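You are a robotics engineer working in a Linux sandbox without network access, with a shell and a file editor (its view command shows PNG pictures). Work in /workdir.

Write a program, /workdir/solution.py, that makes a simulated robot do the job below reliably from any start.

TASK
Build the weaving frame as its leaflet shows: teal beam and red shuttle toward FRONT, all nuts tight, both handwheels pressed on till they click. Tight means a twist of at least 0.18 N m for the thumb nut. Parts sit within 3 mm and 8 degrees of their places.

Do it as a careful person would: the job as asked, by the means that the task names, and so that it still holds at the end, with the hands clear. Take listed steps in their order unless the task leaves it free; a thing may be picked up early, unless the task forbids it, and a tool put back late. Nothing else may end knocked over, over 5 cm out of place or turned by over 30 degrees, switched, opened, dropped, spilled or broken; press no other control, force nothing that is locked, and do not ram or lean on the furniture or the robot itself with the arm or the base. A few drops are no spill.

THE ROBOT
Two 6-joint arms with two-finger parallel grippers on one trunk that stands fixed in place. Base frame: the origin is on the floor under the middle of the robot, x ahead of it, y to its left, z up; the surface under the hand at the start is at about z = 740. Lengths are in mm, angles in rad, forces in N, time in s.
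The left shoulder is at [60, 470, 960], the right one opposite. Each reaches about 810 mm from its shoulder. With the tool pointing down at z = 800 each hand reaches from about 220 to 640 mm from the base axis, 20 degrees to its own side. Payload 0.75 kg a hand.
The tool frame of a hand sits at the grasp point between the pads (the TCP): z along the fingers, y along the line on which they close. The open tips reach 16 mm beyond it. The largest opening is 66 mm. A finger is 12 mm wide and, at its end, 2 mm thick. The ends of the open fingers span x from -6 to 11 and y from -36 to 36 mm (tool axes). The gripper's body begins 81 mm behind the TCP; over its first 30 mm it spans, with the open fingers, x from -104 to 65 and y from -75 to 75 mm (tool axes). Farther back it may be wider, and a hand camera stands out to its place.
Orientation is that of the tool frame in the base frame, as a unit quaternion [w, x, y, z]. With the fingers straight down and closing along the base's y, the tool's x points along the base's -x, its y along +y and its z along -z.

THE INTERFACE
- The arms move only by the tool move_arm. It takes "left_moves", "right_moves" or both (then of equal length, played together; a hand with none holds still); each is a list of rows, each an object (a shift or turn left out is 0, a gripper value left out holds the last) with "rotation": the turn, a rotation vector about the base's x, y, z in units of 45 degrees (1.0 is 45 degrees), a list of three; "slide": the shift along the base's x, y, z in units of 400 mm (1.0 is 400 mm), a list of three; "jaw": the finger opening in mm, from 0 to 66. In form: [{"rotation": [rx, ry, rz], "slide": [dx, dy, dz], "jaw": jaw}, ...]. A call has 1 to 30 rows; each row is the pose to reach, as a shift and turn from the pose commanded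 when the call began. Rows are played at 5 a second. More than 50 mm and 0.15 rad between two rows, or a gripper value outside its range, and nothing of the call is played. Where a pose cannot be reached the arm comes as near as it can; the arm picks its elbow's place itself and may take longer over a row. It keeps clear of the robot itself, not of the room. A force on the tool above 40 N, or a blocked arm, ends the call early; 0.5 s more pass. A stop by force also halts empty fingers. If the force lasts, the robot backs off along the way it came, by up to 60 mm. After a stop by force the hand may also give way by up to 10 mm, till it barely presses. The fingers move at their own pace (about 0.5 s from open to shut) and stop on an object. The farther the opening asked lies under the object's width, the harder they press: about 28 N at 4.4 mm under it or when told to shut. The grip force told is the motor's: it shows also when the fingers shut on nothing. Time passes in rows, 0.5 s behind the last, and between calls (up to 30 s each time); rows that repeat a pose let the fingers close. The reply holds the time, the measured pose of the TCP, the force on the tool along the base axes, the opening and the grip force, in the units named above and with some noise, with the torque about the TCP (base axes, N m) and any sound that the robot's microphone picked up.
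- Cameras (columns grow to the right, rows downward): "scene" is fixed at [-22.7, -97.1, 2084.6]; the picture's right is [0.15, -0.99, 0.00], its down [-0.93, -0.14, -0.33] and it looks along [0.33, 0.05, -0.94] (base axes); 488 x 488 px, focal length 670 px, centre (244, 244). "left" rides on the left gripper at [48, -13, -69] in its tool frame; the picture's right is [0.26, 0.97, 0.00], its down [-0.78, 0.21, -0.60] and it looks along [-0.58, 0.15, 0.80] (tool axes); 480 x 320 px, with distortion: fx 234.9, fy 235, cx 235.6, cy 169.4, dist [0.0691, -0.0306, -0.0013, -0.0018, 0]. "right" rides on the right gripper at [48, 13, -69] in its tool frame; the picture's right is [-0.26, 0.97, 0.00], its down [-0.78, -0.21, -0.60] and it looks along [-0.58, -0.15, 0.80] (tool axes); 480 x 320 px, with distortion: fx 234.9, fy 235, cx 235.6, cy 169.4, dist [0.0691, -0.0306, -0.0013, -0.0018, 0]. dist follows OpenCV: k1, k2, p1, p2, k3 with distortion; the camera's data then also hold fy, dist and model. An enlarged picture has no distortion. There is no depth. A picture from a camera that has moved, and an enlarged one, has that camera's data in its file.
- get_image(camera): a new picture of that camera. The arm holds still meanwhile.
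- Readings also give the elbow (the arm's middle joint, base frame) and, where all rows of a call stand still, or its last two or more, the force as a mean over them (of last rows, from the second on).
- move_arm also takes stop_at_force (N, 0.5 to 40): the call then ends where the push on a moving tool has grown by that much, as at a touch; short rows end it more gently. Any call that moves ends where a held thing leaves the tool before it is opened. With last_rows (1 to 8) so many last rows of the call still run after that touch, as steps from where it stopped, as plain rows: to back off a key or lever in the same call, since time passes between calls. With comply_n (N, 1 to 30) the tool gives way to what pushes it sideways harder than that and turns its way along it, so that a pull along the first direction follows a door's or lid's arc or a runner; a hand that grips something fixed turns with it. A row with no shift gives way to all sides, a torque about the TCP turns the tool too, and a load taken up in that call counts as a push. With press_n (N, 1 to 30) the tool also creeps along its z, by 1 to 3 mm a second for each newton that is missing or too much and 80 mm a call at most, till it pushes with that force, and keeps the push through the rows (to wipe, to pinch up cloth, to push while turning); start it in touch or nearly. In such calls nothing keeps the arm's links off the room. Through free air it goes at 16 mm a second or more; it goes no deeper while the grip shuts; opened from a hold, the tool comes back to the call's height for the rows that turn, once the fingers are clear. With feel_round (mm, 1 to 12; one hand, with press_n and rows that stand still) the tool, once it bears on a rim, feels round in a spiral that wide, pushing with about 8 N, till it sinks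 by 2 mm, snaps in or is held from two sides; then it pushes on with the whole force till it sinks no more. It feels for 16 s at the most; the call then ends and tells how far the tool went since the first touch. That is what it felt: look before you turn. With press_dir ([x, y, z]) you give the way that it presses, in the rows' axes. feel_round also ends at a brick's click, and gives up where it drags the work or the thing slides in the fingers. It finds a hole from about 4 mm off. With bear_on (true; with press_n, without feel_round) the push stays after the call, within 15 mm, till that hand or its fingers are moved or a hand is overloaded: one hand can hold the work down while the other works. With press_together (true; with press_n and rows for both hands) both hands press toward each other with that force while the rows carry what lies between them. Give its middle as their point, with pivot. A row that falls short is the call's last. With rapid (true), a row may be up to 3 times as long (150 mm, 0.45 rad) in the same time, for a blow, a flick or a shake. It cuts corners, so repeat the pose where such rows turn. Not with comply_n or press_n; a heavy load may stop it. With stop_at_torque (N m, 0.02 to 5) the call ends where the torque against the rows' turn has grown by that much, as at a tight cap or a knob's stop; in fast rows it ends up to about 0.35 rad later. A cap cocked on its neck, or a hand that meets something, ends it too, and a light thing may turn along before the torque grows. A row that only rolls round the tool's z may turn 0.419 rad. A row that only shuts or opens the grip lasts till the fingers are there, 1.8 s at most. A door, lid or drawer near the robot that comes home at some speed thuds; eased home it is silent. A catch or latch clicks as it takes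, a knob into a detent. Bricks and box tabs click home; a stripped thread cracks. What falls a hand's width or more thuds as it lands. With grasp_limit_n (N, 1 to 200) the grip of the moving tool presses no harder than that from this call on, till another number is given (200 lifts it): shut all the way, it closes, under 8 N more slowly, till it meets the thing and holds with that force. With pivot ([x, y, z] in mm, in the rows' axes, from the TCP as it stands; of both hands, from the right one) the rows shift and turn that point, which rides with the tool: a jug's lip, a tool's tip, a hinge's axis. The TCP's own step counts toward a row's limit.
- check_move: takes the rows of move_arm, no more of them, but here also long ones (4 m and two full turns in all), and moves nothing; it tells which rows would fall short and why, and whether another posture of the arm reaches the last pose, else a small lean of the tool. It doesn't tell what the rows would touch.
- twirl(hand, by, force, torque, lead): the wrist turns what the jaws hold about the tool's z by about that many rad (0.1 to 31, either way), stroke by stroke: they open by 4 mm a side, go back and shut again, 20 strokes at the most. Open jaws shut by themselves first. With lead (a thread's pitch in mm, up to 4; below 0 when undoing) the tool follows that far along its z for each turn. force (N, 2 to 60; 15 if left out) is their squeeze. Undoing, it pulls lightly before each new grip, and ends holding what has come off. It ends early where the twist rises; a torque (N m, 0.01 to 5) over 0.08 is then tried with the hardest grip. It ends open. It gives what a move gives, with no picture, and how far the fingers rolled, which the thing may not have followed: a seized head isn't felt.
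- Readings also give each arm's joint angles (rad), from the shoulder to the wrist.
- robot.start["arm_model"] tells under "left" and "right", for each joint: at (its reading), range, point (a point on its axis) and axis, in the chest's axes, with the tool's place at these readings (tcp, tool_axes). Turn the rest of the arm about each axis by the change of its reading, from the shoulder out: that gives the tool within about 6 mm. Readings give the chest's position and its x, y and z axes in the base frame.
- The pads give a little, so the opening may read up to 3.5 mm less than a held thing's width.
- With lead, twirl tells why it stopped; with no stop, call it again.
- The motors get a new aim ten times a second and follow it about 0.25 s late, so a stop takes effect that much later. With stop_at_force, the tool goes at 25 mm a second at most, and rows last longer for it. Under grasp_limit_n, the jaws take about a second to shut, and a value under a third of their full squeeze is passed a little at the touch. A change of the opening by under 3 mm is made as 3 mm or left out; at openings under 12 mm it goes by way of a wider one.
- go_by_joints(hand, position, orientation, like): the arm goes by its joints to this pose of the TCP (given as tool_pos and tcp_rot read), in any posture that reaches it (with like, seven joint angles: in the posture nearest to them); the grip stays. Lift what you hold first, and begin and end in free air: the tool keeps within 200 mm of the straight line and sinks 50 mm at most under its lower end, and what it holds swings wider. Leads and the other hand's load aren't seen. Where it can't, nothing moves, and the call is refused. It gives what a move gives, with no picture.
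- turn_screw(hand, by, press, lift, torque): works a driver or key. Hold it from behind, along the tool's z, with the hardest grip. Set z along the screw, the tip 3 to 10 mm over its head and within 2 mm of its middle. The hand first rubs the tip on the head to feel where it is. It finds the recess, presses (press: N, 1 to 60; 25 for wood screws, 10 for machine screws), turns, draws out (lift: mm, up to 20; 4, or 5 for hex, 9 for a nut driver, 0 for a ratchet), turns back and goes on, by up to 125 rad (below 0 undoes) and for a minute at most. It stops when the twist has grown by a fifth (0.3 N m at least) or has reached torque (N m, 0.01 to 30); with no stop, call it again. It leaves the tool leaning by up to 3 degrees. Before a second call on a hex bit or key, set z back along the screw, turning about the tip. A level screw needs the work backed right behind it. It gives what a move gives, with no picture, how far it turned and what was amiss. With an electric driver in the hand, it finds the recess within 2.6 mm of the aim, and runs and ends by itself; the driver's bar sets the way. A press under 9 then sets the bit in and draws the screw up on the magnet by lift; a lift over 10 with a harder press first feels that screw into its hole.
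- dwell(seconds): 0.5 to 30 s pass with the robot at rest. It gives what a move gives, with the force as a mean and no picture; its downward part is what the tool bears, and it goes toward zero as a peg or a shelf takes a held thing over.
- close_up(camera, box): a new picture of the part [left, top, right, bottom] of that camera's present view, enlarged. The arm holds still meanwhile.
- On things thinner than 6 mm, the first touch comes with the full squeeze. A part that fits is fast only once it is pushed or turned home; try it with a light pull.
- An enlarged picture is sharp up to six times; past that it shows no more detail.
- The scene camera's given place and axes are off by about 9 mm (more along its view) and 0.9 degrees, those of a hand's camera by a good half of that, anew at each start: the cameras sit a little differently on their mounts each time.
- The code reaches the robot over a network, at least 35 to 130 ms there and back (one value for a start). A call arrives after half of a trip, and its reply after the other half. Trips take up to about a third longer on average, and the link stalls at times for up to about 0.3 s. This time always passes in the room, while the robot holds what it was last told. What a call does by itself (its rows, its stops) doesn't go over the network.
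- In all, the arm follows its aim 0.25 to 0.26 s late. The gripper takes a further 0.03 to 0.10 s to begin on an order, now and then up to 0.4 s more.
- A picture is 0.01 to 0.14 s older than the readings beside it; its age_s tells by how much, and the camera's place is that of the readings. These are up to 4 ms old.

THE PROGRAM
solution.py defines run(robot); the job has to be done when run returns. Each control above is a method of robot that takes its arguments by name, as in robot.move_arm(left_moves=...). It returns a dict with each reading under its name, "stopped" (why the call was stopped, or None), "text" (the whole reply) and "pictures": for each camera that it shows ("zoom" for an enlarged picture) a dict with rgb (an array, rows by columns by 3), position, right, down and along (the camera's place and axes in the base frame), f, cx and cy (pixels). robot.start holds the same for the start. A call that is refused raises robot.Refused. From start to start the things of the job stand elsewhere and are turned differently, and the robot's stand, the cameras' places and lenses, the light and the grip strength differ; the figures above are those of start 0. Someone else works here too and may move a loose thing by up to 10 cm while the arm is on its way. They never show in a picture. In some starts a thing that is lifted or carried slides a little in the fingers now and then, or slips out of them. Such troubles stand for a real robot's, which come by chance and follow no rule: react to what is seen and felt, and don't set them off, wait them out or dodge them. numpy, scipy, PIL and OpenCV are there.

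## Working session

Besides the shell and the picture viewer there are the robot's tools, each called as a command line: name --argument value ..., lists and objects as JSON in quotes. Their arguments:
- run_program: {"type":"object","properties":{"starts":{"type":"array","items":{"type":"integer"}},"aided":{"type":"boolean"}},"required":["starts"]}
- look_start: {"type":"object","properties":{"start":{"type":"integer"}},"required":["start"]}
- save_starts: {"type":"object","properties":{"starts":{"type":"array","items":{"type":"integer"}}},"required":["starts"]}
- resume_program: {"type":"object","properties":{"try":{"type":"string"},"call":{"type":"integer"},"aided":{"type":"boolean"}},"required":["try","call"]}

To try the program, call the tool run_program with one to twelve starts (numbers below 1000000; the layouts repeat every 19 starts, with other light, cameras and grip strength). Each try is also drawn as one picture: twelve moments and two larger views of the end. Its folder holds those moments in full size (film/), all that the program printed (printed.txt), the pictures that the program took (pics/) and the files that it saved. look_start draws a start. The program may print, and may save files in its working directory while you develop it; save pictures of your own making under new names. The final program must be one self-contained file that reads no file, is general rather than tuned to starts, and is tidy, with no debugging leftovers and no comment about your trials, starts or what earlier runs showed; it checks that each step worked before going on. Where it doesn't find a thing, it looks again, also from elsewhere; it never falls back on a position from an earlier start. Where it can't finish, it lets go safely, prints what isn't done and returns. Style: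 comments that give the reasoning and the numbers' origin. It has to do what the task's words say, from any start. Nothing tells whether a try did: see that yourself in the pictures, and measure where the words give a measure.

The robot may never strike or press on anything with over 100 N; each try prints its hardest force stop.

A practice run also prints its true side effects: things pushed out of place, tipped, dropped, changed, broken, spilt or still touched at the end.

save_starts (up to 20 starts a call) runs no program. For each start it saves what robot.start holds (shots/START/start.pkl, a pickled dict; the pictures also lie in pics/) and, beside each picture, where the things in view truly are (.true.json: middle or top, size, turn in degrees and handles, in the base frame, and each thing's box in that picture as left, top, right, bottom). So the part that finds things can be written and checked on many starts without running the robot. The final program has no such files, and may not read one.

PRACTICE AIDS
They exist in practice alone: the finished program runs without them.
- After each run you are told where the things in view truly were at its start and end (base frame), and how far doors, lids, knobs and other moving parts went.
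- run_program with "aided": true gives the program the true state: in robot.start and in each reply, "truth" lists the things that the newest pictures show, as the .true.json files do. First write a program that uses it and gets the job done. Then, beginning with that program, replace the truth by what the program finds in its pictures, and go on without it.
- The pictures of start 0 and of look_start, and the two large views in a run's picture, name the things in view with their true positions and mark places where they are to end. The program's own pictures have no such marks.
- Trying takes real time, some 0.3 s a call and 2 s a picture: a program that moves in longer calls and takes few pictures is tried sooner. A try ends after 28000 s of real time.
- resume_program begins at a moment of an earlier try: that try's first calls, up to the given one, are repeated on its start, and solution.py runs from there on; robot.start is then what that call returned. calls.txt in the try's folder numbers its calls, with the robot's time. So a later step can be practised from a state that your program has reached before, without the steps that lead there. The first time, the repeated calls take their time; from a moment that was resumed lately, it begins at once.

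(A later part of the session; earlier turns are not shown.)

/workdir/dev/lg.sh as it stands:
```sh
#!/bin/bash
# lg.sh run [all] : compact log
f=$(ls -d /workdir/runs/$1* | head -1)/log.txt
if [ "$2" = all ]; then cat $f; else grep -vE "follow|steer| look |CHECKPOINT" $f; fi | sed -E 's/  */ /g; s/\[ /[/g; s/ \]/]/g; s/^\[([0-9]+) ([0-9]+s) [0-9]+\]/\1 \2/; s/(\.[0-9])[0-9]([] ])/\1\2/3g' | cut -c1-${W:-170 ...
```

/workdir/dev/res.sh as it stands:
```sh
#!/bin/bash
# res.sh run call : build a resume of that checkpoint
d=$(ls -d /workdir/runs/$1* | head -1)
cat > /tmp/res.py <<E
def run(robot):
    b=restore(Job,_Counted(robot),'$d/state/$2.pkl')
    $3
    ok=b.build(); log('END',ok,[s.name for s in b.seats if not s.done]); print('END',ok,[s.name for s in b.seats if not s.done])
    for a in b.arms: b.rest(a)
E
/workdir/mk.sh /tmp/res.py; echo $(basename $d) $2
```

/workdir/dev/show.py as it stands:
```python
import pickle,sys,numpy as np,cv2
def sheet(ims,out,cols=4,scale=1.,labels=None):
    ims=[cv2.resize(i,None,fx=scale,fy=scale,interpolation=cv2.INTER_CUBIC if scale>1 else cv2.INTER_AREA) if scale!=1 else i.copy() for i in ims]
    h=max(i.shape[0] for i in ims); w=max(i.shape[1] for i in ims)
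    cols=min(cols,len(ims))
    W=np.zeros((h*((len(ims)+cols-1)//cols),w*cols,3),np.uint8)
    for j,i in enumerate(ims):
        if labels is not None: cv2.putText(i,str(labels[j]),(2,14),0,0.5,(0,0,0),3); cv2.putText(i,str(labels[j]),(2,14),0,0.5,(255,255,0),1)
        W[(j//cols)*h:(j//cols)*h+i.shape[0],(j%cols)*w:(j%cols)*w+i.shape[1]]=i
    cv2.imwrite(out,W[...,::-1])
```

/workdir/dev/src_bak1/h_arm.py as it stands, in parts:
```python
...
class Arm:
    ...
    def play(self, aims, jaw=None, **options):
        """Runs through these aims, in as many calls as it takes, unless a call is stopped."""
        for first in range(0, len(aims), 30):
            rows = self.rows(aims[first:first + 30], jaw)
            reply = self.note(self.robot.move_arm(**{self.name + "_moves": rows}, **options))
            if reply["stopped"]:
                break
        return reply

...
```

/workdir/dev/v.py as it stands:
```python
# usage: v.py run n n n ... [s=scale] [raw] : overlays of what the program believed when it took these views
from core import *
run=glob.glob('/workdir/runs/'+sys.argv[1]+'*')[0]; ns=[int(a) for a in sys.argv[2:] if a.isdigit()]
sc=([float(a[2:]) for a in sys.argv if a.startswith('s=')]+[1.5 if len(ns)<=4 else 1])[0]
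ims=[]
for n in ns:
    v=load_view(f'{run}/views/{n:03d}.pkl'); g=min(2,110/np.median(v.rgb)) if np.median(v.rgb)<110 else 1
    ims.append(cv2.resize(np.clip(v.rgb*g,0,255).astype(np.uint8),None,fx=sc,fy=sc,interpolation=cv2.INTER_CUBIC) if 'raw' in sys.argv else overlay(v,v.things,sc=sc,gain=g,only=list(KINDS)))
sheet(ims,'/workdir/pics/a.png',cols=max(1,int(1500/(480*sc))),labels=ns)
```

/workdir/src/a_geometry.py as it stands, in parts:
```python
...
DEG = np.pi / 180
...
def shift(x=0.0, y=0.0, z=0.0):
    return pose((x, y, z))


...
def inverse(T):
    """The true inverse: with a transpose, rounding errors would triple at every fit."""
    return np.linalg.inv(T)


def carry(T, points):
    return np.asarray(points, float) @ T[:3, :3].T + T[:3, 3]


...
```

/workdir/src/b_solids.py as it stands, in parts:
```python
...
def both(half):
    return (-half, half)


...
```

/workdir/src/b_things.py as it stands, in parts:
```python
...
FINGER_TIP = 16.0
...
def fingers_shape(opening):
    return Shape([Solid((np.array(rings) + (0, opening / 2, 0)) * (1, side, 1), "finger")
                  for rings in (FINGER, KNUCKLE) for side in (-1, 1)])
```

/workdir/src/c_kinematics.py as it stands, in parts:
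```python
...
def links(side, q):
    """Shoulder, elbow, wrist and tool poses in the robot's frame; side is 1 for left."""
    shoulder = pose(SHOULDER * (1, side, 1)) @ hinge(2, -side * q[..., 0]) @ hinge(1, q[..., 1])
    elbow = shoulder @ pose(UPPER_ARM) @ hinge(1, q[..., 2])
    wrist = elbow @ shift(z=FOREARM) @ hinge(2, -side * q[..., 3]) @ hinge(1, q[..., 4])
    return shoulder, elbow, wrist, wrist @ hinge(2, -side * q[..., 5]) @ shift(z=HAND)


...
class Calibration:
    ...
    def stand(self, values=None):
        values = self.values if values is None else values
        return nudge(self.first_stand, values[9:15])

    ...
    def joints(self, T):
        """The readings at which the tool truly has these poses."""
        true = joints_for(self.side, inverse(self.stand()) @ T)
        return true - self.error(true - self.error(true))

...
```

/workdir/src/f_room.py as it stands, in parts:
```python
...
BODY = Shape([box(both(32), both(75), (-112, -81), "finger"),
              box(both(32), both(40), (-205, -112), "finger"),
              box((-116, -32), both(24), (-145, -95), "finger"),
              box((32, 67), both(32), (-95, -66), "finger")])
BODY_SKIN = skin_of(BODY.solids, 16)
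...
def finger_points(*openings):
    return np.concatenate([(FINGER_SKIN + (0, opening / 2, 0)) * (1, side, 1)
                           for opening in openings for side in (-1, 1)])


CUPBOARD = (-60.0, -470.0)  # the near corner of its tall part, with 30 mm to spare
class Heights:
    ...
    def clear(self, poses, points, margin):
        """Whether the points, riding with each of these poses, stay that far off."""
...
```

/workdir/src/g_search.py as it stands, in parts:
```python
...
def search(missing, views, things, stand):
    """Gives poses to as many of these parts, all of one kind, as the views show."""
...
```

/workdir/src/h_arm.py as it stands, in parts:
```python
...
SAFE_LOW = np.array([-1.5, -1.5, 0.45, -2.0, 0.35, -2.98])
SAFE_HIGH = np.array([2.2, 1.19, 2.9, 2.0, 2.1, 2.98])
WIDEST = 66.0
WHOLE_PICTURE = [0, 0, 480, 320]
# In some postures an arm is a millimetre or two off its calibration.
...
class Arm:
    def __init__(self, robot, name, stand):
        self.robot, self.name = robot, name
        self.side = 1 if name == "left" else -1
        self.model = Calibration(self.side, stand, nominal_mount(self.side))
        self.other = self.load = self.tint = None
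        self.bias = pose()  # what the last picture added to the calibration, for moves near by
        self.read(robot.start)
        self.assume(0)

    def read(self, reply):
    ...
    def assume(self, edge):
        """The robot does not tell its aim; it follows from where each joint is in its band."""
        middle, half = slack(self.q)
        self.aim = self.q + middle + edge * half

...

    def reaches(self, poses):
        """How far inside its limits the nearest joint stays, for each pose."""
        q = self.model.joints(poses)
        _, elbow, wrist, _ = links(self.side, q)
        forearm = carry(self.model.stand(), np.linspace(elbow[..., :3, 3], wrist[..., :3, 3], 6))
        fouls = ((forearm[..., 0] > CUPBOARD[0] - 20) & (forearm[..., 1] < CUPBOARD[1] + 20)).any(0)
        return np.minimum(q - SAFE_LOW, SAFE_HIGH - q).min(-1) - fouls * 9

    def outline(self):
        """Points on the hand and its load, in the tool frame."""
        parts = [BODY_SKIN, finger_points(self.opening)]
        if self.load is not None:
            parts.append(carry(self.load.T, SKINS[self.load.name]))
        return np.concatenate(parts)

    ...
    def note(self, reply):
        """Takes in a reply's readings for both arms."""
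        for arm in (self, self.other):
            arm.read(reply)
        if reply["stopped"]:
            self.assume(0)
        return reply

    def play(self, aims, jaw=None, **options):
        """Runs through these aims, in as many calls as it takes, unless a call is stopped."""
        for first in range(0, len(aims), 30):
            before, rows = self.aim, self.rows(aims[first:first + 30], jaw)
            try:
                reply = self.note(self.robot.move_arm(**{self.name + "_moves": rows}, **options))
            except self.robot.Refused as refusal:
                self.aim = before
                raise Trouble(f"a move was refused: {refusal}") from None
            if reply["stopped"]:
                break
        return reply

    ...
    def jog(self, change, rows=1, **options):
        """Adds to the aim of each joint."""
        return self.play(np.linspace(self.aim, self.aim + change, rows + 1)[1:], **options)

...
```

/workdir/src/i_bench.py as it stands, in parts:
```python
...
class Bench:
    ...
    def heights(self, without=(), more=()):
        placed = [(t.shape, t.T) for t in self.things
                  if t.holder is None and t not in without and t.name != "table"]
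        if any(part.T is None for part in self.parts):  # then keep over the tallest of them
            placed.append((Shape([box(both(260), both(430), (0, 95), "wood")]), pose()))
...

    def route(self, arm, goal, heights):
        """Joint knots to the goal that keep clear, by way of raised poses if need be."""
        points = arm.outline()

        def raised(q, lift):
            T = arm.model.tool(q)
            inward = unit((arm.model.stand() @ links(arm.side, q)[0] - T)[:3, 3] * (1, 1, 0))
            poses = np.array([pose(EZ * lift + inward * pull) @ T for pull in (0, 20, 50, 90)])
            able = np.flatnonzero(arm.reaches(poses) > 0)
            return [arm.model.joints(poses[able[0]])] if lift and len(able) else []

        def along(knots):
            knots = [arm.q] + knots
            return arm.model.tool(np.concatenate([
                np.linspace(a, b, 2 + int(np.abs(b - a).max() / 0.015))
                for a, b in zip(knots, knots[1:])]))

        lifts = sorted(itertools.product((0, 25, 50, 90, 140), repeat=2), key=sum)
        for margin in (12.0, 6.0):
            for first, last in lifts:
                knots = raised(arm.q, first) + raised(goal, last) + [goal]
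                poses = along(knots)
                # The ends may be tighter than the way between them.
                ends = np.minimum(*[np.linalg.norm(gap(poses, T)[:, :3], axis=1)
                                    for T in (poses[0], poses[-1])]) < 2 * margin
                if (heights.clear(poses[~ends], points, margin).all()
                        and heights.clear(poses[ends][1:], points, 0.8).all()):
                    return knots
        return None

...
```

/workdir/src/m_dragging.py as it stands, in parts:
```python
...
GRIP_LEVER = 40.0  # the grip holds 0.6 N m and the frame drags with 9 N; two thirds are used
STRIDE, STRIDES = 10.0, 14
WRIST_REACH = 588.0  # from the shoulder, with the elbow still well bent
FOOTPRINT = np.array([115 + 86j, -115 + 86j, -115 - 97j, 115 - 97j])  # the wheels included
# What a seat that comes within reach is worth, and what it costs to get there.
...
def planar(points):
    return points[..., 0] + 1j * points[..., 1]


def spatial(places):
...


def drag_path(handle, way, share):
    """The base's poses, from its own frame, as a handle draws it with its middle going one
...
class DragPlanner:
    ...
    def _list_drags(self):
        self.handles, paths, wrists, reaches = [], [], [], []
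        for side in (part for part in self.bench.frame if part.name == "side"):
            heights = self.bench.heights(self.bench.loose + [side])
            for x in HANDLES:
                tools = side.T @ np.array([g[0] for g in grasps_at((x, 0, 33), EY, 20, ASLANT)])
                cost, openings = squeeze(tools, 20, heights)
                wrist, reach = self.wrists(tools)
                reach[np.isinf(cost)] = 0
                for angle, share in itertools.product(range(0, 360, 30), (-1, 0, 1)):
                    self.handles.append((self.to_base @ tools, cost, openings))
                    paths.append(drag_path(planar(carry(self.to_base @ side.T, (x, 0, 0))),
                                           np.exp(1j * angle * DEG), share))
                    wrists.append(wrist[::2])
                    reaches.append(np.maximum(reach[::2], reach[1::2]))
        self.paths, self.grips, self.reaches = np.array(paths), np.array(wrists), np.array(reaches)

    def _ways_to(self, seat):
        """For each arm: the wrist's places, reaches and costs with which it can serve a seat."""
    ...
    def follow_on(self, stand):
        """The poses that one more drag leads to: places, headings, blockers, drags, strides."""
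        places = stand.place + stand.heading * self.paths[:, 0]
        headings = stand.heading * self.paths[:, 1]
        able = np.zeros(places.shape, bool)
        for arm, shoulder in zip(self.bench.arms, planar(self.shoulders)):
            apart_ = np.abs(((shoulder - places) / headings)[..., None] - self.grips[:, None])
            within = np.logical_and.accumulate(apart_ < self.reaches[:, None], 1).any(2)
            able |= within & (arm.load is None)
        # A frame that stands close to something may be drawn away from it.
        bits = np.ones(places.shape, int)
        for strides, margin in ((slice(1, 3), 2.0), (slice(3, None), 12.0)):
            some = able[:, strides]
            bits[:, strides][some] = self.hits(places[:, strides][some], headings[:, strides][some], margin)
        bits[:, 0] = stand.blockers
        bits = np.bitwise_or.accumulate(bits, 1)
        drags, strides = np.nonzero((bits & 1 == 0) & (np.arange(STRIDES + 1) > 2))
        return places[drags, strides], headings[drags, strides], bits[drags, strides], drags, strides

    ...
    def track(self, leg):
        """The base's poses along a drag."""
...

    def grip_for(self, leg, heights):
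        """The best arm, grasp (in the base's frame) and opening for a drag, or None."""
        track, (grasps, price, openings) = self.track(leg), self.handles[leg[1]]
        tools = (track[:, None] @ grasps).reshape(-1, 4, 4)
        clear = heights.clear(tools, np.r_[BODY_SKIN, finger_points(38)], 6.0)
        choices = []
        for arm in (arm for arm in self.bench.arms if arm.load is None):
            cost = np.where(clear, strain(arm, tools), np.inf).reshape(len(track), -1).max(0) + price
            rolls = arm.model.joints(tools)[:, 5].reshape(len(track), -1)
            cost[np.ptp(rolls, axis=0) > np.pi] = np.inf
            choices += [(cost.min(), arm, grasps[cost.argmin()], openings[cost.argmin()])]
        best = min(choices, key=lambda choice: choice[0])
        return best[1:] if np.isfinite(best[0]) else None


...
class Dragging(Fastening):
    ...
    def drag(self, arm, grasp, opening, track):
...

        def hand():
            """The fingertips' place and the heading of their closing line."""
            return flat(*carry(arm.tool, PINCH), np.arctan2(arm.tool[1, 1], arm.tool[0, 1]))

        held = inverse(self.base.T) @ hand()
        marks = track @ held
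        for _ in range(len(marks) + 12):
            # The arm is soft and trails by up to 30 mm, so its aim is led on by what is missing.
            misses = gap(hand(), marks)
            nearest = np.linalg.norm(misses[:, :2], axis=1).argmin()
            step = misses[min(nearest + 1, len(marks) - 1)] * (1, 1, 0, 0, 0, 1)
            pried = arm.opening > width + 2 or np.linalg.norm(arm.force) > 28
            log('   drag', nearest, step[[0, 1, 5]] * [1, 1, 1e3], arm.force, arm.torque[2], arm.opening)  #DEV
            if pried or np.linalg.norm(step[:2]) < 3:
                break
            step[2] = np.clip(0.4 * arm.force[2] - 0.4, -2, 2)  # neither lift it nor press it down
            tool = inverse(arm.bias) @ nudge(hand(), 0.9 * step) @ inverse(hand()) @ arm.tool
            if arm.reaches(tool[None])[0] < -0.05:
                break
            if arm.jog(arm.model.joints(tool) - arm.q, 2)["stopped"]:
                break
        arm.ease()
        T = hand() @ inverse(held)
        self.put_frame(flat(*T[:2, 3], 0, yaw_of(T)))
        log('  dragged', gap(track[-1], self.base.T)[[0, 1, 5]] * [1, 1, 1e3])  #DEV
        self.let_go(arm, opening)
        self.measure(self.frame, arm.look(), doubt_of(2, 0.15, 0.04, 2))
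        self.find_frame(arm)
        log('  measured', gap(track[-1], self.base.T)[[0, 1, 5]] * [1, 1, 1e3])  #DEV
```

```bash
cd /workdir/dev; cat > t42.py <<'EOF'
from core import *
import re
res=pickle.load(open('/workdir/runs/036_start8/probe.pkl','rb'))
import collections
why=collections.Counter(); P=[];OKP=[]
for r in res:
    m=re.search(r'\(row (\d+): ([^;]*); short by ([\d.]+) mm and ([\d.]+)',r['text'])
    T=links(r['side'],r['aims'])[3]
    if not m: OKP+=[(r['side'],t) for t in T[7:]]; continue
    why[m.group(2)]+=1; k=int(m.group(1))-1
    if k<8 or 'body' not in m.group(2): continue
    t=T[k].copy(); t[0,3]+=float(m.group(3)); P.append((r['side'],t)); OKP+=[(r['side'],t) for t in T[7:k]]
print(why,len(P),len(OKP))
pickle.dump((P,OKP),open('body.pkl','wb'))
H=np.r_[BODY_SKIN,finger_points(66)]
rows=[]
for s,t in P:
    w=carry(t,H); i=w[:,0].argmin(); low=w[w[:,2]<840]
    rows.append((t[2,3],t[1,3],s,t[0,3],w[i,0],w[i,1],w[i,2],*H[i],low[:,0].min() if len(low) else 0))
for r in sorted(rows)[::max(1,len(rows)//45)]: print(np.round(r).astype(int))
EOF
python t42.py
```

```text
Counter({"the arm would meet the robot's body": 152, 'joint 6 at its end (1 is at the shoulder)': 54, 'the arm is stretched': 2, 'joint 5 at its end (1 is at the shoulder)': 2}) 142 3946
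[ 760 -316   -1  255  173 -318  872  -32   75 -112  188]
[ 760  -83    1  250  169  -75  872   32   75 -112  181]
[760  18  -1 239 153  45 840  67 -32 -95 153]
[ 760   72   -1  240  166  106  872   32   75 -112  169]
[760 277   1 237 168 306 855  67  32 -95 168]
[ 760   12   -1  309  159   38  869 -116   24 -145  172]
[760 170   1 233 168 104 829  32 -75 -81 168]
[ 760 -274   -1  251  169 -275  872  -32  -75 -112  184]
[ 760 -177   -1  231  118 -143  855 -116   24  -95  179]
[ 760 -101   -1  200  147  -64  835   67   32  -66  147]
[760 -54  -1 248 163 -35 844  67  32 -95 165]
[ 760   42   -1  244  167   69  872   32   75 -112  175]
[760 167   1 233 159 158 855  67  32 -95 159]
[ 760  -87   -1  299  131 -128  882  -32   40 -205  165]
[ 790 -270   -1  238  162 -299  902   32   75 -112  175]
[ 790  -15    1  238  159    7  902  -32   75 -112  173]
[790 169   1 231 157 175 856  67 -32 -66 174]
[ 790 -271   -1  249  160 -259  871   67  -32  -95  167]
[790  59   1 221 132  22 863  67 -32 -95 139]
[790 292   1 197 137 307 868  67 -32 -66 144]
[ 790 -206   -1  237  164 -170  902   32   75 -112  174]
[ 790  -99   -1  241  159  -98  902  -32   75 -112  174]
[ 790  -65   -1  215  133 -112  865   67  -32  -95  138]
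[ 790  -53   -1  243  108   13  901 -116   24 -145  177]
[790   3   1 235 165  33 876  32  75 -81 177]
[790  19  -1 222 148  27 885  67  32 -95 174]
[ 790   37    1  241  160   33  902   32  -75 -112  172]
[790  87  -1 234 161  72 885  67  32 -95 173]
[790 221   1 220 147 210 885  67 -32 -95 174]
[790 306   1 237 165 289 885  67  32 -95 175]
[ 790  108   -1  262  121   -4  901   32  -40 -205  150]
[ 820 -217   -1  211  137 -215  915   67   32  -95  177]
[ 820  136    1  209  145  264  871 -116   24  -95  176]
[ 820  240    1  213   98  210  915 -116  -24  -95  179]
[820 -32  -1 208 180 -59 818  -2  35  16 180]
[820 196   1 224 145 183 902 -32 -75 -81 177]
[ 820  324    1  240  134  345  907   32   75 -112  174]
[ 820  -54   -1  216  104  -15  915 -116   24  -95  179]
[820  56   1 212 178  66 892 -25 -62 -45 179]
[820 123   1 198 122 126 914  67 -32 -95 177]
[ 820  327    1  229  148  334  932   32  -75 -112  177]
[ 860  -76   -1  174  109 -114  925   67   32  -66  179]
[860 -82   1 168 110 -29 921  67 -32 -66 179]
[860 290   1 178 131 253 940  67  32 -66 180]
[ 860 -213   -1  154   35  -80  973  -32   40 -205  127]
[ 860 -155   -1  200  118 -142  948   67   32  -95  176]
[860 206   1 169 132 202 873   8 -35  16 178]
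[ 920 -325   -1  124  -40 -334 1010 -116  -24 -145    0]
```

```bash
cd /workdir/dev; cat > t43.py <<'EOF'
from core import *
P,OKP=pickle.load(open('body.pkl','rb'))
H=np.r_[BODY.corners,carry(shift(),fingers_shape(66).corners)]
def dist(T,x0,z0):
    w=H@T[:,:3,:3].swapaxes(1,2)+T[:,None,:3,3]
    a,b=w[...,0]-x0,w[...,2]-z0
    return np.where((a>0)|(b>0),np.hypot(a.clip(0),b.clip(0)),np.maximum(a,b)).min(1)
A=np.array([t for s,t in P]); B=np.array([t for s,t in OKP])
for x0,z0 in itertools.product((140,152,165),(820,831,845)):
    d=dist(A,x0,z0); print(x0,z0,np.percentile(d,[0,10,25,50,75,90,97,100]).round(), np.percentile(dist(B,x0,z0),[0,1,3]).round())
d=dist(A,152,831)
for i in np.argsort(-d)[:12]: print(round(d[i]),P[i][0],A[i][:3,3].round(),A[i][:3,2].round(2),A[i][:3,0].round(2))
EOF
python t43.py
```

```text
140 820 [ 4. 25. 33. 37. 40. 43. 44. 74.] [13. 24. 24.]
140 831 [ 3. 19. 27. 33. 36. 39. 40. 63.] [ 3. 13. 13.]
140 845 [-8.  9. 20. 28. 33. 37. 40. 49.] [-8. -1. -1.]
152 820 [ 0. 16. 23. 27. 30. 33. 36. 74.] [ 2. 22. 24.]
152 831 [-9. 11. 19. 23. 26. 28. 29. 63.] [-1. 12. 13.]
152 845 [-11.   4.  12.  18.  22.  25.  28.  49.] [-10.  -1.  -1.]
165 820 [-8.  7. 13. 17. 19. 23. 30. 74.] [-2. 15. 22.]
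165 831 [-11.   3.   9.  11.  14.  19.  20.  63.] [-11.   8.  13.]
165 845 [-22.  -3.   3.   8.  10.  14.  15.  49.] [-14.  -2.  -1.]
63 -1 [ 124. -325.  920.] [ 0.39  0.31 -0.87] [ 0.92 -0.12  0.37]
33 -1 [ 202. -323.  820.] [ 0.03 -0.26 -0.97] [-0.96  0.25 -0.09]
31 1 [221.  51. 820.] [-0.25 -0.05 -0.97] [-0.35 -0.93  0.14]
30 1 [215. 327. 820.] [-0.28 -0.42 -0.87] [ 0.53 -0.82  0.22]
29 1 [198. 123. 820.] [ 0.05 -0.25 -0.97] [-0.99  0.15 -0.09]
29 -1 [ 215. -142.  790.] [-0.51 -0.49 -0.71] [-0.62  0.78 -0.1 ]
29 -1 [207.  -3. 860.] [ 0.39  0.31 -0.87] [-0.3  -0.85 -0.44]
28 -1 [208. -32. 820.] [-0.68  0.18 -0.71] [ 0.57 -0.47 -0.67]
28 -1 [223. -40. 820.] [-0.12  0.23 -0.97] [-0.09  0.97  0.24]
28 -1 [ 211. -217.  820.] [ 0.  0. -1.] [-0.92 -0.4  -0.  ]
28 1 [213. 240. 820.] [-0.  0. -1.] [ 0.9   0.44 -0.  ]
28 1 [178. 290. 860.] [-0.35  0.36 -0.87] [-0.83 -0.55  0.1 ]
```

```bash
cd /workdir && cat > dev/ed.py <<'EOF'
def sub(f,a,b,n=1):
    f='/workdir/src/'+f if not f.startswith('/') else f
    s=open(f).read(); assert a in s,(f,a); open(f,'w').write(s.replace(a,b,n))
def between(f,a,b,new):
    f='/workdir/src/'+f; s=open(f).read(); i=s.index(a); j=s.index(b,i) if b else len(s); open(f,'w').write(s[:i]+new+s[j:])
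EOF
cd dev; python - <<'EOF'
from ed import *
between('h_arm.py','    def reaches(self','    def outline','''    def spare(self, q):
        """How far these readings stay inside the arm's limits, in rad. Toward the plate that
        carries the arms, 150 mm count as one."""
        _, elbow, wrist, tool = links(self.side, q)
        forearm = carry(self.model.stand(), np.linspace(elbow[..., :3, 3], wrist[..., :3, 3], 6))
        fouls = ((forearm[..., 0] > CUPBOARD[0] - 20) & (forearm[..., 1] < CUPBOARD[1] + 20)).any(0)
        hand = HAND_CORNERS @ tool[..., [0, 2], :3].swapaxes(-1, -2) + tool[..., None, [0, 2], 3]
        off_plate = np.linalg.norm((hand - PLATE_EDGE).clip(0), axis=-1).min(-1) - PLATE_MARGIN
        return np.minimum(np.minimum(q - SAFE_LOW, SAFE_HIGH - q).min(-1), off_plate / 150) - 9 * fouls

    def reaches(self, poses):
        return self.spare(self.model.joints(poses))

''')
sub('h_arm.py','''WIDEST = 66.0
''','''# The controller keeps the hand 29 mm off the edge (x, z) of the arms' plate, by check_move.
PLATE_EDGE, PLATE_MARGIN = np.array([152.0, 831.0]), 31.0
HAND_CORNERS = np.r_[BODY.corners, list(itertools.product((-2, 8), both(35), [FINGER_TIP]))]
WIDEST = 66.0
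''')
sub('h_arm.py','''            before, rows = self.aim, self.rows(aims[first:first + 30], jaw)''','''            rows = self.rows(aims[first:first + 30], jaw)''')
sub('h_arm.py','''                self.aim = before
''','''                self.assume(0)
''')
sub('h_arm.py','''        if reply["stopped"]:
            self.assume(0)
        return reply
''','''        if reply["stopped"] or "out of reach" in reply["text"]:
            self.assume(0)
        return reply
''')
sub('i_bench.py','''            return arm.model.tool(np.concatenate([
                np.linspace(a, b, 2 + int(np.abs(b - a).max() / 0.015))
                for a, b in zip(knots, knots[1:])]))
''','''            return np.concatenate([np.linspace(a, b, 2 + int(np.abs(b - a).max() / 0.015))
                                   for a, b in zip(knots, knots[1:])])
''')
sub('i_bench.py','''                poses = along(knots)
''','''                path = along(knots)
                poses, spare = arm.model.tool(path), arm.spare(path)
''')
sub('i_bench.py','''                if (heights.clear(poses[~ends], points, margin).all()
''','''                if (spare.min() >= min(spare[0], 0) and heights.clear(poses[~ends], points, margin).all()
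''')
sub('m_dragging.py','''            if arm.reaches(tool[None])[0] < -0.05:
                break
            if arm.jog(arm.model.joints(tool) - arm.q, 2)["stopped"]:
                break
''','''            change = arm.model.joints(tool) - arm.q
            if arm.spare(arm.aim + change) < -0.02 or arm.jog(change, 2)["stopped"]:
                break
''')
sub('m_dragging.py','''        track, (grasps, price, openings) = self.track(leg), self.handles[leg[1]]
        tools = (track[:, None] @ grasps).reshape(-1, 4, 4)
''','''        track, (grasps, price, openings) = self.track(leg), self.handles[leg[1]]
        tools = track[:, None] @ grasps
        led = tools[-1:].copy()
        led[..., :3, 3] += LEAD / STRIDE * (tools[-1] - tools[-2])[:, :3, 3]
        tools = np.r_[tools, led].reshape(-1, 4, 4)
''')
sub('m_dragging.py','''        clear = heights.clear(tools, np.r_[BODY_SKIN, finger_points(38)], 6.0)
''','''        clear = heights.clear(tools, np.r_[BODY_SKIN, finger_points(38)], 6.0)
        clear[-len(grasps):] = True
''')
sub('m_dragging.py','''.reshape(len(track), -1).max(0) + price
            rolls = arm.model.joints(tools)[:, 5].reshape(len(track), -1)
''','''.reshape(-1, len(grasps)).max(0) + price
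            rolls = arm.model.joints(tools)[:, 5].reshape(-1, len(grasps))
''')
sub('m_dragging.py','STRIDE, STRIDES = 10.0, 14\n','STRIDE, STRIDES = 10.0, 14\nLEAD = 25.0  # the arm is soft: its aim has to be so far ahead before the frame follows\n')
sub('m_dragging.py','''            # The arm is soft and trails by up to 30 mm, so its aim is led on by what is missing.
''','''            # The aim is led on by whatever is missing to the next mark.
''')
sub('m_dragging.py','''        self.handles, paths, wrists, reaches = [], [], [], []
''','''        self.handles, paths, wrists, reaches, spots = [], [], [], [], []
''')
sub('m_dragging.py','''                    paths.append(drag_path(planar(carry(self.to_base @ side.T, (x, 0, 0))),
                                           np.exp(1j * angle * DEG), share))
''','''                    spots.append(planar(carry(self.to_base @ side.T, (x, 0, 0))))
                    paths.append(drag_path(spots[-1], np.exp(1j * angle * DEG), share))
''')
sub('m_dragging.py','''np.array(wrists), np.array(reaches)
''','''np.array(wrists), np.array(reaches)
        self.spots = np.array(spots)
''')
sub('m_dragging.py','''        # A frame that stands close to something may be drawn away from it.
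''','''        # With the tool upright, the plate keeps a hand's aim some 235 mm ahead of the robot.
        hands = places + headings * self.spots[:, None]
        aims = spatial(hands + LEAD / STRIDE * np.diff(hands, prepend=hands[:, :1]))
        able &= carry(inverse(self.bench.arms[0].model.stand()), aims)[..., 0] > 235
        # A frame that stands close to something may be drawn away from it.
''')
EOF
python sim.py 8; cd ..; dev/res.sh 034_start8 297
```

```text
8 OK drags 1 parks 4 6s side:l2.2 side:l2.5 teal :r2.2 cream:r2.3 cap:l2.2 cap:l2.2 cap:l2.2 nut:l2.2>park[-92, 323, 0] DRAG:r(-61,5,-11) cap:l10.2>park[121, 181, 10] cap:l6.9>park[-76, 199, 6] cap:l2.3 nut:l2.4 nut:l2.7 nut:l3.1 nut:l4.5>park[-75, 9, 16] nut:r2.3 wheel:r4.1 wheel:r4.2 heddl:r2.2 shutt:r3.5 shed :r3.5
034_start8 297
```

resume_program --try "034_start8" --call 297

```text
start 8: the program ran to its end; ended at 1144 s after 617 calls; force stops 0; side effects: none; picture: runs/037_start8/film.png
truly, at the start (base frame, mm): frame base middle [415.0, 20.0, 790.0], turned -90.0 degrees; frame side middle [420.0, 175.0, 771.0], turned -91.0 degrees; frame side middle [420.0, 237.0, 771.0], turned -89.0 degrees; teal cloth beam middle [407.0, -232.0, 771.0], turned 0.0 degrees; cream warp beam middle [473.0, -232.0, 771.0], turned 0.0 degrees; bearing cap middle [320.0, 298.0, 760.0], turned -103.0 degrees; bearing cap middle [505.0, 404.0, 750.0], turned 76.0 degrees; bearing cap middle [397.0, 361.0, 760.0], turned 168.0 degrees; bearing cap middle [523.0, 290.0, 759.0], turned -51.0 degrees; heddle middle [528.0, -225.0, 796.0], turned -90.0 degrees; shed stick middle [352.0, -225.0, 773.0], turned -90.0 degrees; red stick shuttle middle [305.0, -225.0, 773.0], turned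 -90.0 degrees; handwheel middle [246.0, -130.0, 772.0], turned -161.0 degrees; handwheel middle [246.0, -200.0, 772.0], turned -161.0 degrees; thumb nut middle [255.0, 290.0, 757.0], turned -90.0 degrees; thumb nut middle [255.0, 228.0, 757.0], turned -90.0 degrees
truly, at the end (base frame, mm): frame base middle [349.0, 85.0, 790.0], turned -87.0 degrees; frame side middle [353.0, 15.0, 787.0], turned -87.0 degrees; frame side middle [345.0, 155.0, 787.0], turned -86.0 degrees; teal cloth beam middle [284.0, 73.0, 796.0], turned 2.0 degrees; cream warp beam middle [415.0, 81.0, 796.0], turned -4.0 degrees; bearing cap middle [273.0, 10.0, 813.0], turned 93.0 degrees; bearing cap middle [433.0, 19.0, 813.0], turned -86.0 degrees; bearing cap middle [265.0, 149.0, 813.0], turned 91.0 degrees; bearing cap middle [425.0, 159.0, 813.0], turned -87.0 degrees; heddle middle [528.0, -225.0, 796.0], turned -90.0 degrees; shed stick middle [352.0, -225.0, 773.0], turned -90.0 degrees; red stick shuttle middle [305.0, -225.0, 773.0], turned -90.0 degrees; handwheel middle [246.0, -130.0, 772.0], turned -161.0 degrees; handwheel middle [246.0, -200.0, 772.0], turned -161.0 degrees; thumb nut middle [250.0, 149.0, 830.0], turned 72.0 degrees; thumb nut middle [258.0, 9.0, 830.0], turned -41.0 degrees
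a nut is not on its stud
the fingers shut to 0.0 mm on the nut
a nut is not on its stud
a nut is not on its stud
no way to bring the nut to its place
END False ['nut', 'wheel', 'wheel', 'heddle', 'shuttle', 'shed stick']
```

```bash
cd /workdir; W=150 dev/lg.sh 037 | grep -vE " drag | odd 0.0" | head -150
```

```text
297 0s PLAN [(-53, 7, -10)] [] 30.61
301 365s measure base 8 tries 0 0.57 [0.28 0.0 0.0 -0.4 -0.0 0.8]
306 370s reached [-1.92 0.7 2.09]
323 388s dragged [1.22 -0.79 -10.8]
326 390s measure base 8 tries 12 0.55 [3.64 -1.1 0.0 -0.4 0.2 -27.0]
328 394s measure base 8 tries 40 0.74 [1.02 -0.4 0.0 -0.0 -0.1 -16.9]
328 394s measured [5.88 -2.39 -54.8]
328 394s MOVE cap left 10.57 to [57.4 216.08 10.] lean [0. -0.9 -0.2]
331 408s measure cap 1 tries 0 0.9 [-0.09 0.07 -0.5 -8.3 -7.5 -4.4]
335 413s reached [-0.15 0.25 -0.5]
336 414s gripped 55.4 56
338 416s measure cap 1 tries 0 1.12 [0.35 0.7 0.2 -2.7 8.3 -3.]
340 419s measure cap 1 tries 0 0.9 [-0.01 0.01 -0.1 2.1 0.3 2.3]
343 422s lowered 0.45 of 0.5 owed 0.35 [-0.7 0.1 -0.3 -4.7 -3.6 0.8] [-2.6 1.2 1.5]
346 425s measure cap 1 tries 12 0.74 [-0.58 -0.5 -0.3 -9.0 -15.2 -8.1]
346 425s MOVE cap left 7.3 to [45.81 169.37 6.] lean [0. -0.7 -0.7]
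348 428s measure cap 1 tries 0 0.92 [-0.02 -0.2 -0.1 -18.5 15.5 2.5]
352 433s reached [0.11 -0.33 -0.4]
353 434s gripped 55.4 56
355 436s measure cap 1 tries 0 1.09 [0.33 0.8 -0.6 12.7 4.7 -1.8]
358 448s measure cap 1 tries 0 1.07 [-0.11 -0.1 -0.0 -2.6 2.0 5.1]
360 450s lowered 0.74 of 0.5 owed 0 [0.76 -1.0 -0.6 -0.1 6.9 4.9] [-6.0 2.3 1.9]
363 453s measure cap 1 tries 0 0.95 [-2.42 -0.8 -0.7 6.9 -18.8 -90.]
363 453s MOVE cap left 2.63 to [95. -70.] lean [-0.5 0. -0.87]
365 458s measure cap 1 tries 0 1.07 [-0. 0.21 -0.3 -10.1 -20.4 -8.3]
369 463s reached [0.51 -0.19 -0.2]
370 464s gripped 19.0 20
372 465s measure cap 1 tries 0 1.02 [-0.52 -0.2 0.8 24.9 28.4 9.1]
375 475s measure cap 1 tries 0 0.96 [-0. 0.19 0.3 2.2 -17.4 9.4]
375 475s measure base 8 tries 0 0.72 [1.1 0.05 0. -0.0 0.0 5.9]
375 475s peck 0 height 38.5 True [2.99 -1.55 -38.5 -7.3 28.4 -6.6]
391 489s lowered 0.4 of 1 owed 1.45 [0.82 -0.5 -0.4 -17.0 -15.4 3.1] [-2.3 3.8 0.8]
391 489s lowered 0.4 of 0 owed 0.0 [0.82 -0.57 -0.4 -17.0 -15.4 3.1] [-2.3 3.8 0.8]
392 489s measure cap 1 tries 0 0.95 [0.08 -0.0 -0.1 -9.4 0.3 3.6]
392 489s measure base 8 tries 0 0.73 [-0.47 0.3 0. -0.0 -0.0 0.8]
392 489s peck 1 height 0.28 False [0.87 1.0 -0.2 -6.0 -15.7 0.8]
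395 492s measure base 8 tries 0 0.77 [-0.06 -0.2 0.1 -0.1 -0.1 -0.4]
395 492s measure cap 1 tries 0 0.9 [-0.51 -0.41 -0.8 5.8 -5.5 2.3]
395 492s SEATED? cap True 1.34 [-0.51 -0.4 -0.8 5.8 -5.5 2.3]
395 492s MOVE nut left 2.42 to [95. 70.] lean [0. 0. -1.]
397 499s measure nut 1 tries 12 0.75 [-0.11 0.0 -0.0 -0.1 -1.9 -4.2]
402 504s reached [0.15 0.81 -0.0]
403 505s gripped 24.8 25.5
405 506s measure nut 1 tries 0 0.76 [0.04 -0.7 0.1 -61.6 -35.8 -1.4]
408 517s measure nut 1 tries 4 0.76 [0.43 -0.0 -0.1 -36.8 -39.2 2.3]
408 517s measure base 9 tries 0 0.46 [0.87 -0.3 -0.0 -0.0 0.1 -5.5]
410 520s measure base 9 tries 0 0.97 [-0.32 -0.5 0.1 -0.0 -0. -0.9]
412 523s measure nut 1 tries 12 0.72 [0. -0.05 0.3 28.9 14.3 -0.4]
412 523s peck 0 height 32.08 False [1.58 0.8 -32.0 13.7 27.8 -0.0]
418 530s lowered 6.05 of 6.5 owed 0 [-0.55 -2.1 -6.0 -11.4 -4.9 -4.5] [-3.2 2.4 2.4]
419 530s measure nut 1 tries 5 0.79 [0.34 -1.1 -0.5 -8.2 -10.4 -28.5]
419 530s measure base 9 tries 0 0.57 [1.06 0.8 -0.0 -0.1 0.2 -5.8]
419 530s peck 1 height 5.38 False [1.5 0.04 -5.3 -0.4 6.0 -0.]
423 538s measure base 10 tries 0 0.52 [-0.23 -0.9 -0.0 0.0 0.0 3.7]
423 538s measure nut 1 tries 0 0.79 [-0.88 -0.3 0.4 0.1 -1.2 0.0]
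429 547s stroke 4.41 2.69 None 0.04
432 551s measure base 10 tries 0 0.59 [-0.5 0.35 0.0 -0.0 -0.0 0.3]
432 551s measure nut 1 tries 0 0.77 [-0.07 -0.0 0.0 0.1 -0.9 0.0]
436 558s stroke 3.61 2.69 None 0.07
439 562s measure base 10 tries 0 0.61 [0.73 0.2 -0.0 -0.1 0.3 -1.9]
439 562s measure nut 1 tries 0 0.76 [0.27 -0.2 0.3 -0.0 -0.2 -0.0]
445 570s stroke 3.14 2.69 None 0.04
448 575s measure base 10 tries 0 0.58 [-0.19 0.3 -0. -0.0 -0.0 4.3]
448 575s measure nut 1 tries 0 0.76 [-0.17 0.0 -0.1 0.1 -0.7 0.0]
453 584s stroke 2.14 2.69 None 0.05
456 589s measure base 10 tries 0 0.62 [0.84 0.9 -0.0 -0.0 0.1 5.6]
456 589s measure nut 1 tries 0 0.78 [0.13 -0.2 0.3 0.0 -0.5 -0.0]
459 596s stroke 1.62 2.69 None 0.04
462 601s measure base 10 tries 0 0.61 [0.26 0.5 -0.0 -0.0 0.0 6.2]
462 601s measure nut 1 tries 0 0.76 [-0.15 0.1 -0.2 0.1 -0.8 0.0]
465 607s stroke 0.55 2.69 None 0.02
468 611s measure base 10 tries 0 0.6 [0.6 0.51 -0.06 -0.0 0.2 0.7]
468 611s measure nut 1 tries 0 0.76 [-0.01 0.0 -0.1 0.0 -0.8 0.0]
471 615s >> 'stopped in row 5 (left hand): the torque grew by the amount asked; the commanded pose is now the measured one' stopped in row 5 (left han
496 635s >> 'stopped in row 1 (left hand): the held thing left the tool; the commanded pose is now the measured one' stopped in row 1 (left hand): the
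499 638s stroke -0.15 -0.44 False 0.01
502 641s measure base 10 tries 0 0.08 [0.11 0.8 0.0 -0.0 -0.0 3.7]
502 641s measure nut 1 tries 4 0.17 [0.31 0.9 2.3 -0.2 0.1 -0.]
502 641s TROUBLE a nut is not on its stud
508 649s measure base 10 tries 12 0.94 [17.06 12.0 0.8 -3.1 -3.7 51.9]
510 652s measure nut 1 tries 6 0.74 [1.28 -1.0 -0.1 3.8 6.5 5.2]
512 657s measure base 10 tries 0 0.72 [0.17 0.6 -0.0 -0.0 0.0 2.9]
517 662s reached [0.94 0.91 3.0]
519 664s measure base 10 tries 0 0.59 [0.87 -0.8 -0.0 -0. 0.0 -1.3]
519 664s measure nut 1 tries 1 0.77 [-1.16 0.9 -1.4 -4.2 0.0 -0.0]
523 668s >> 'stopped in row 3 (left hand): the torque grew by the amount asked; the commanded pose is now the measured one' stopped in row 3 (left han
535 678s >> 'stopped in row 1 (left hand): the held thing left the tool; the commanded pose is now the measured one' stopped in row 1 (left hand): the
551 692s stroke -1.72 -1.18 False 0.08
554 694s measure base 10 tries 0 0.62 [-0.02 2.7 -0.0 -0.0 -0.0 19.2]
554 694s measure nut 1 tries 4 0.7 [0.38 -0.01 0.8 0.5 -0.3 0.0]
560 700s >> 'stopped in row 3 (left hand): the torque grew by the amount asked; the commanded pose is now the measured one' stopped in row 3 (left han
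588 723s stroke -0.84 -1.35 False 0.06
591 726s measure base 10 tries 0 0.25 [1.25 -0.1 -0.0 0.0 0.1 12.7]
591 726s measure nut 1 tries 4 0.56 [1.25 4.9 4.2 -22.8 -2.0 1.1]
596 731s TROUBLE the fingers shut to 0.0 mm on the nut
602 738s measure base 10 tries 40 0.58 [-0.76 6.1 0.0 7.4 4.2 83.2]
604 744s measure nut 1 tries 6 0.72 [0.72 -3.5 -0.3 18.5 0.6 0.5]
606 749s measure base 10 tries 0 0.43 [-0.22 -0.2 -0. -0.0 -0.0 3.9]
611 754s reached [0.01 0.24 2.6]
613 755s measure base 10 tries 0 0.49 [0.49 -0.4 -0.0 -0.0 0.1 -8.8]
613 755s measure nut 1 tries 4 0.71 [0.53 0.0 -2.0 0.2 -0.0 0.0]
619 762s >> 'stopped in row 3 (left hand): the held thing left the tool; the commanded pose is now the measured one' stopped in row 3 (left hand): the
647 785s stroke 1.0 -0.61 False 0.05
650 788s measure base 10 tries 0 0.18 [1.16 0.1 -0.0 -0.0 -0.0 0.4]
650 788s measure nut 1 tries 4 0.19 [0.22 0.3 0.2 -0.1 0.0 0.0]
650 788s TROUBLE a nut is not on its stud
656 795s measure base 10 tries 25 0.77 [3.94 15.7 -0.1 -4.1 -1.7 125.9]
658 800s measure nut 1 tries 0 0.76 [-1.02 -1.8 -0.1 6.5 -12.0 -3.4]
660 804s measure base 10 tries 0 0.6 [-0.08 -0.19 -0. 0.0 -0.0 2.0]
664 808s reached [-0.55 0.9 -0.11]
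666 810s measure base 10 tries 0 0.59 [0.81 -0.1 -0. 0.0 -0. -0.8]
666 810s measure nut 1 tries 4 0.74 [-0.61 0.4 -0.6 0.1 -0.9 -0.0]
670 815s >> 'stopped in row 5 (left hand): the held thing left the tool; the commanded pose is now the measured one' stopped in row 5 (left hand): the
698 838s stroke -0.68 -0.05 False 0.03
701 841s measure base 10 tries 0 0.12 [1.8 0.34 -0.0 -0.0 -0.0 -2.]
701 841s measure nut 1 tries 4 0.14 [-0.23 -0.1 -0. 0.1 -0.1 0.]
701 841s TROUBLE a nut is not on its stud
707 848s measure base 10 tries 3 0.83 [4.35 12.4 0.1 -1.5 -3.0 88.2]
709 851s measure nut 1 tries 6 0.74 [0.99 -1.5 -0.2 -3.6 8.6 1.7]
711 855s measure base 10 tries 0 0.65 [0.31 -0.3 -0.0 -0.0 0.0 0.9]
716 860s reached [0.59 0.96 1.8]
718 861s measure base 10 tries 0 0.51 [1.02 -0.4 0.0 0.0 -0.1 9.4]
718 861s measure nut 1 tries 4 0.73 [-0.19 0.1 -0.1 0.3 -0.6 -0.0]
724 867s >> 'stopped in row 3 (left hand): the torque grew by the amount asked; the commanded pose is now the measured one' stopped in row 3 (left han
725 868s stroke -1.07 -2.34 True 0.43
727 869s measure base 10 tries 0 0.51 [-0.46 0.8 -0.1 -0.1 0.0 -6.6]
727 869s measure nut 1 tries 4 0.75 [-0.3 -0.23 0.0 0.6 -0.5 0.0]
729 872s MOVE nut left 2.74 to [-95. -70.] lean [0. 0. -1.]
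731 876s measure nut 1 tries 0 0.75 [0.18 -0.1 0.3 4.5 -9.0 9.0]
735 880s reached [0.06 -0.03 -0.8]
736 882s gripped 25.2 25.5
738 883s measure nut 1 tries 0 0.83 [0.64 -0.2 0.6 4.6 -7.9 -0.2]
740 888s measure nut 1 tries 0 0.82 [0.18 0.3 0.2 64.9 -25.8 -0.0]
740 888s measure base 10 tries 0 0.62 [-1.13 -0.2 -0.0 0.1 -0.0 -5.8]
740 888s peck 0 height 27.66 False [0.85 -1.1 -27.6 -73.0 16.9 -0.3]
751 898s lowered 9.09 of 6.5 owed 9.86 [-0.2 -0.3 -9.0 6.8 1.5 -2.9] [-2.9 4.5 7.9]
752 898s measure nut 1 tries 0 0.86 [0.1 0.11 0.2 20.2 -6.8 -0.1]
752 898s measure base 10 tries 0 0.72 [0.38 0.2 -0.0 -0.1 0.0 3.4]
752 898s peck 1 height 9.28 False [1.48 0.4 -9.2 -12.1 8.4 -0.0]
756 902s lowered 5.96 of 6.5 owed 0.39 [-0.2 -0.5 -5.9 -21.0 10.3 -0.3] [-1.7 2.7 0.8]
756 902s lowered 5.96 of 6.5 owed 0.0 [-0.21 -0.5 -5.9 -21.0 10.3 -0.3] [-1.7 2.7 0.8]
757 902s measure nut 1 tries 0 0.79 [0.12 0.1 0.2 42.1 -14.8 0.5]
757 902s measure base 10 tries 0 0.72 [-0.42 0.2 -0.0 -0.0 0.0 -3.8]
757 902s peck 2 height 6.06 False [-0.47 0.4 -6.0 -61.5 25.4 -0.2]
761 912s measure base 11 tries 0 0.7 [-0.88 0.05 0.0 0.1 0.1 -9.5]
761 912s measure nut 1 tries 0 0.79 [-0.31 -1.6 -0.8 0.6 -0.3 -0.0]
766 920s stroke 4.62 2.69 None 0.09
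769 925s measure base 11 tries 0 0.76 [-2.01 1.5 0.0 -0.0 0.1 -18.8]
769 925s measure nut 1 tries 0 0.85 [0.07 -0.4 0.7 0.4 -0.2 -0.1]
774 933s stroke 4.53 2.69 None 0.09
```

```bash
cd /workdir; W=150 dev/lg.sh 037 | grep -E "stroke|TROUBLE|>>|MOVE|PLAN" | tail -n +32 | cut -c1-110; grep -E "look" runs/037_start8/log.txt | awk '{print $1,$4}' | tr '\n' ' ' | cut -c1-700
```

```text
774 933s stroke 4.53 2.69 None 0.09
782 944s stroke 4.14 2.69 None 0.03
789 956s stroke 3.0 2.69 None 0.05
798 969s stroke 2.2 2.69 None 0.06
806 982s stroke 1.63 2.68 None 0.06
815 992s >> 'stopped in row 6 (left hand): the torque grew by the amount asked; the commanded pose is now the 
817 994s stroke 0.92 -1.06 True 0.34
821 998s MOVE nut left 2.79 to [-95. 70.] lean [0. 0. -1.]
861 1050s stroke 5.15 2.69 None 0.07
866 1061s stroke 4.63 2.69 None 0.05
872 1071s stroke 3.82 2.68 None 0.03
880 1084s stroke 3.1 2.69 None 0.08
889 1096s stroke 2.08 2.69 None 0.08
896 1107s stroke 1.32 2.69 None 0.08
901 1118s stroke 0.1 2.69 None 0.07
906 1125s >> 'stopped in row 3 (left hand): the torque grew by the amount asked; the commanded pose is now the
909 1128s stroke -0.36 -1.89 True 0.35
913 1132s PLAN [(-70, 86, -1)] ['nut'] 14.88
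913 1132s PLAN [(-62, 81, 0)] ['nut'] 14.77
913 1132s PLAN [(-63, 84, -6)] ['nut'] 14.76
913 1132s PLAN [(-63, 79, 7)] ['nut'] 14.71
913 1132s PLAN [(-61, 84, -10)] ['nut'] 14.7
913 1132s PLAN [(-50, 104, -13)] ['nut'] 14.64
913 1132s PLAN [(-62, 77, 10)] ['nut'] 14.62
913 1132s PLAN [(-52, 113, -16)] ['nut'] 14.6
913 1132s PLAN [(-48, 95, -5)] ['nut'] 14.57
913 1132s PLAN [(-71, -7, -2)] ['nut'] 14.56
913 1132s PLAN [(-36, -8, -12)] ['nut'] 14.56
913 1132s PLAN [(-39, -17, -14)] ['nut'] 14.54
913 1132s PLAN [(-72, -13, 0)] ['nut'] 14.54
913 1132s PLAN [(-6, -5, -23)] ['nut'] 14.52
913 1132s PLAN [(-38, 5, -18)] ['nut'] 14.52
913 1132s PLAN [(-39, 19, -24)] ['nut'] 14.52
913 1132s PLAN [(-37, 23, -21)] ['nut'] 14.51
913 1132s PLAN [(-32, -27, -5)] ['nut'] 14.5
913 1132s PLAN [(-37, -16, -12)] ['nut'] 14.5
913 1132s PLAN [(-54, 118, -18)] ['nut'] 14.5
913 1132s PLAN [(5, -26, -20)] ['nut'] 14.5
913 1132s PLAN [(-40, 0, -20)] ['nut'] 14.5
913 1132s PLAN [(-17, 19, -31)] ['nut'] 14.48
913 1132s PLAN [(-57, 26, -14)] ['nut'] 14.47
913 1132s PLAN [(-18, 10, -36)] ['nut'] 14.44
913 1132s PLAN [(-47, -17, -26)] ['nut'] 14.44
913 1132s PLAN [(-50, 39, -19)] ['nut'] 14.39
913 1132s PLAN [(-61, 114, -1)] ['nut'] 14.39
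913 1132s PLAN [(-63, 117, -1)] ['nut'] 14.33
913 1132s PLAN [(-35, 17, -14)] ['nut'] 14.32
913 1132s PLAN [(-63, 84, -6), (-72, 101, -1)] ['nut'] 13.01
913 1132s PLAN [(-63, 117, -1), (-64, 103, -9)] ['nut'] 12.98
913 1132s PLAN [(-63, 84, -6), (-61, 102, -13)] ['nut'] 12.97
913 1132s PLAN [(-63, 79, 7), (-70, 65, 0)] ['nut'] 12.95
913 1132s PLAN [(-70, 86, -1), (-54, 104, -18)] ['nut'] 12.88
913 1132s PLAN [(-62, 81, 0), (-61, 67, 8)] ['nut'] 12.87
913 1132s PLAN [(-50, 104, -13), (-67, 84, -6)] ['nut'] 12.82
913 1132s PLAN [(-61, 114, -1), (-62, 83, -4)] ['nut'] 12.79
913 1132s PLAN [(-63, 79, 7), (-60, 62, 14)] ['nut'] 12.79
913 1132s PLAN [(-52, 113, -16), (-58, 86, -10)] ['nut'] 12.75
913 1132s TROUBLE no way to bring the nut to its place
[301 #1 [326 #2 [328 #3 [331 #4 [338 #5 [340 #6 [346 #7 [348 #8 [355 #9 [358 #10 [363 #11 [365 #12 [372 #13 [375 #14 [392 #15 [395 #16 [397 #17 [405 #18 [408 #19 [410 #20 [412 #21 [419 #22 [423 #23 [432 #24 [439 #25 [448 #26 [456 #27 [462 #28 [468 #29 [502 #30 [508 #31 [510 #32 [512 #33 [519 #34 [554 #35 [591 #36 [602 #37 [604 #38 [606 #39 [613 #40 [650 #41 [656 #42 [658 #43 [660 #44 [666 #45 [701 #46 [707 #47 [709 #48 [711 #49 [718 #50 [727 #51 [731 #52 [738 #53 [740 #54 [752 #55 [757 #56 [761 #57 [769 #58 [777 #59 [785 #60 [792 #61 [801 #62 [809 #63 [819 #64 [823 #65 [830 #66 [832 #67 [834 #68 [836 #69 [844 #70 [853 #71 [857 #72 [864 #73 [869 #74 [875 #75 [883 #76 [892 #77 [899 #78 [904 #7
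```

```bash
cd /workdir/dev; python v.py 037 1 3 23 29 30 35
```

```text
(no output)
```

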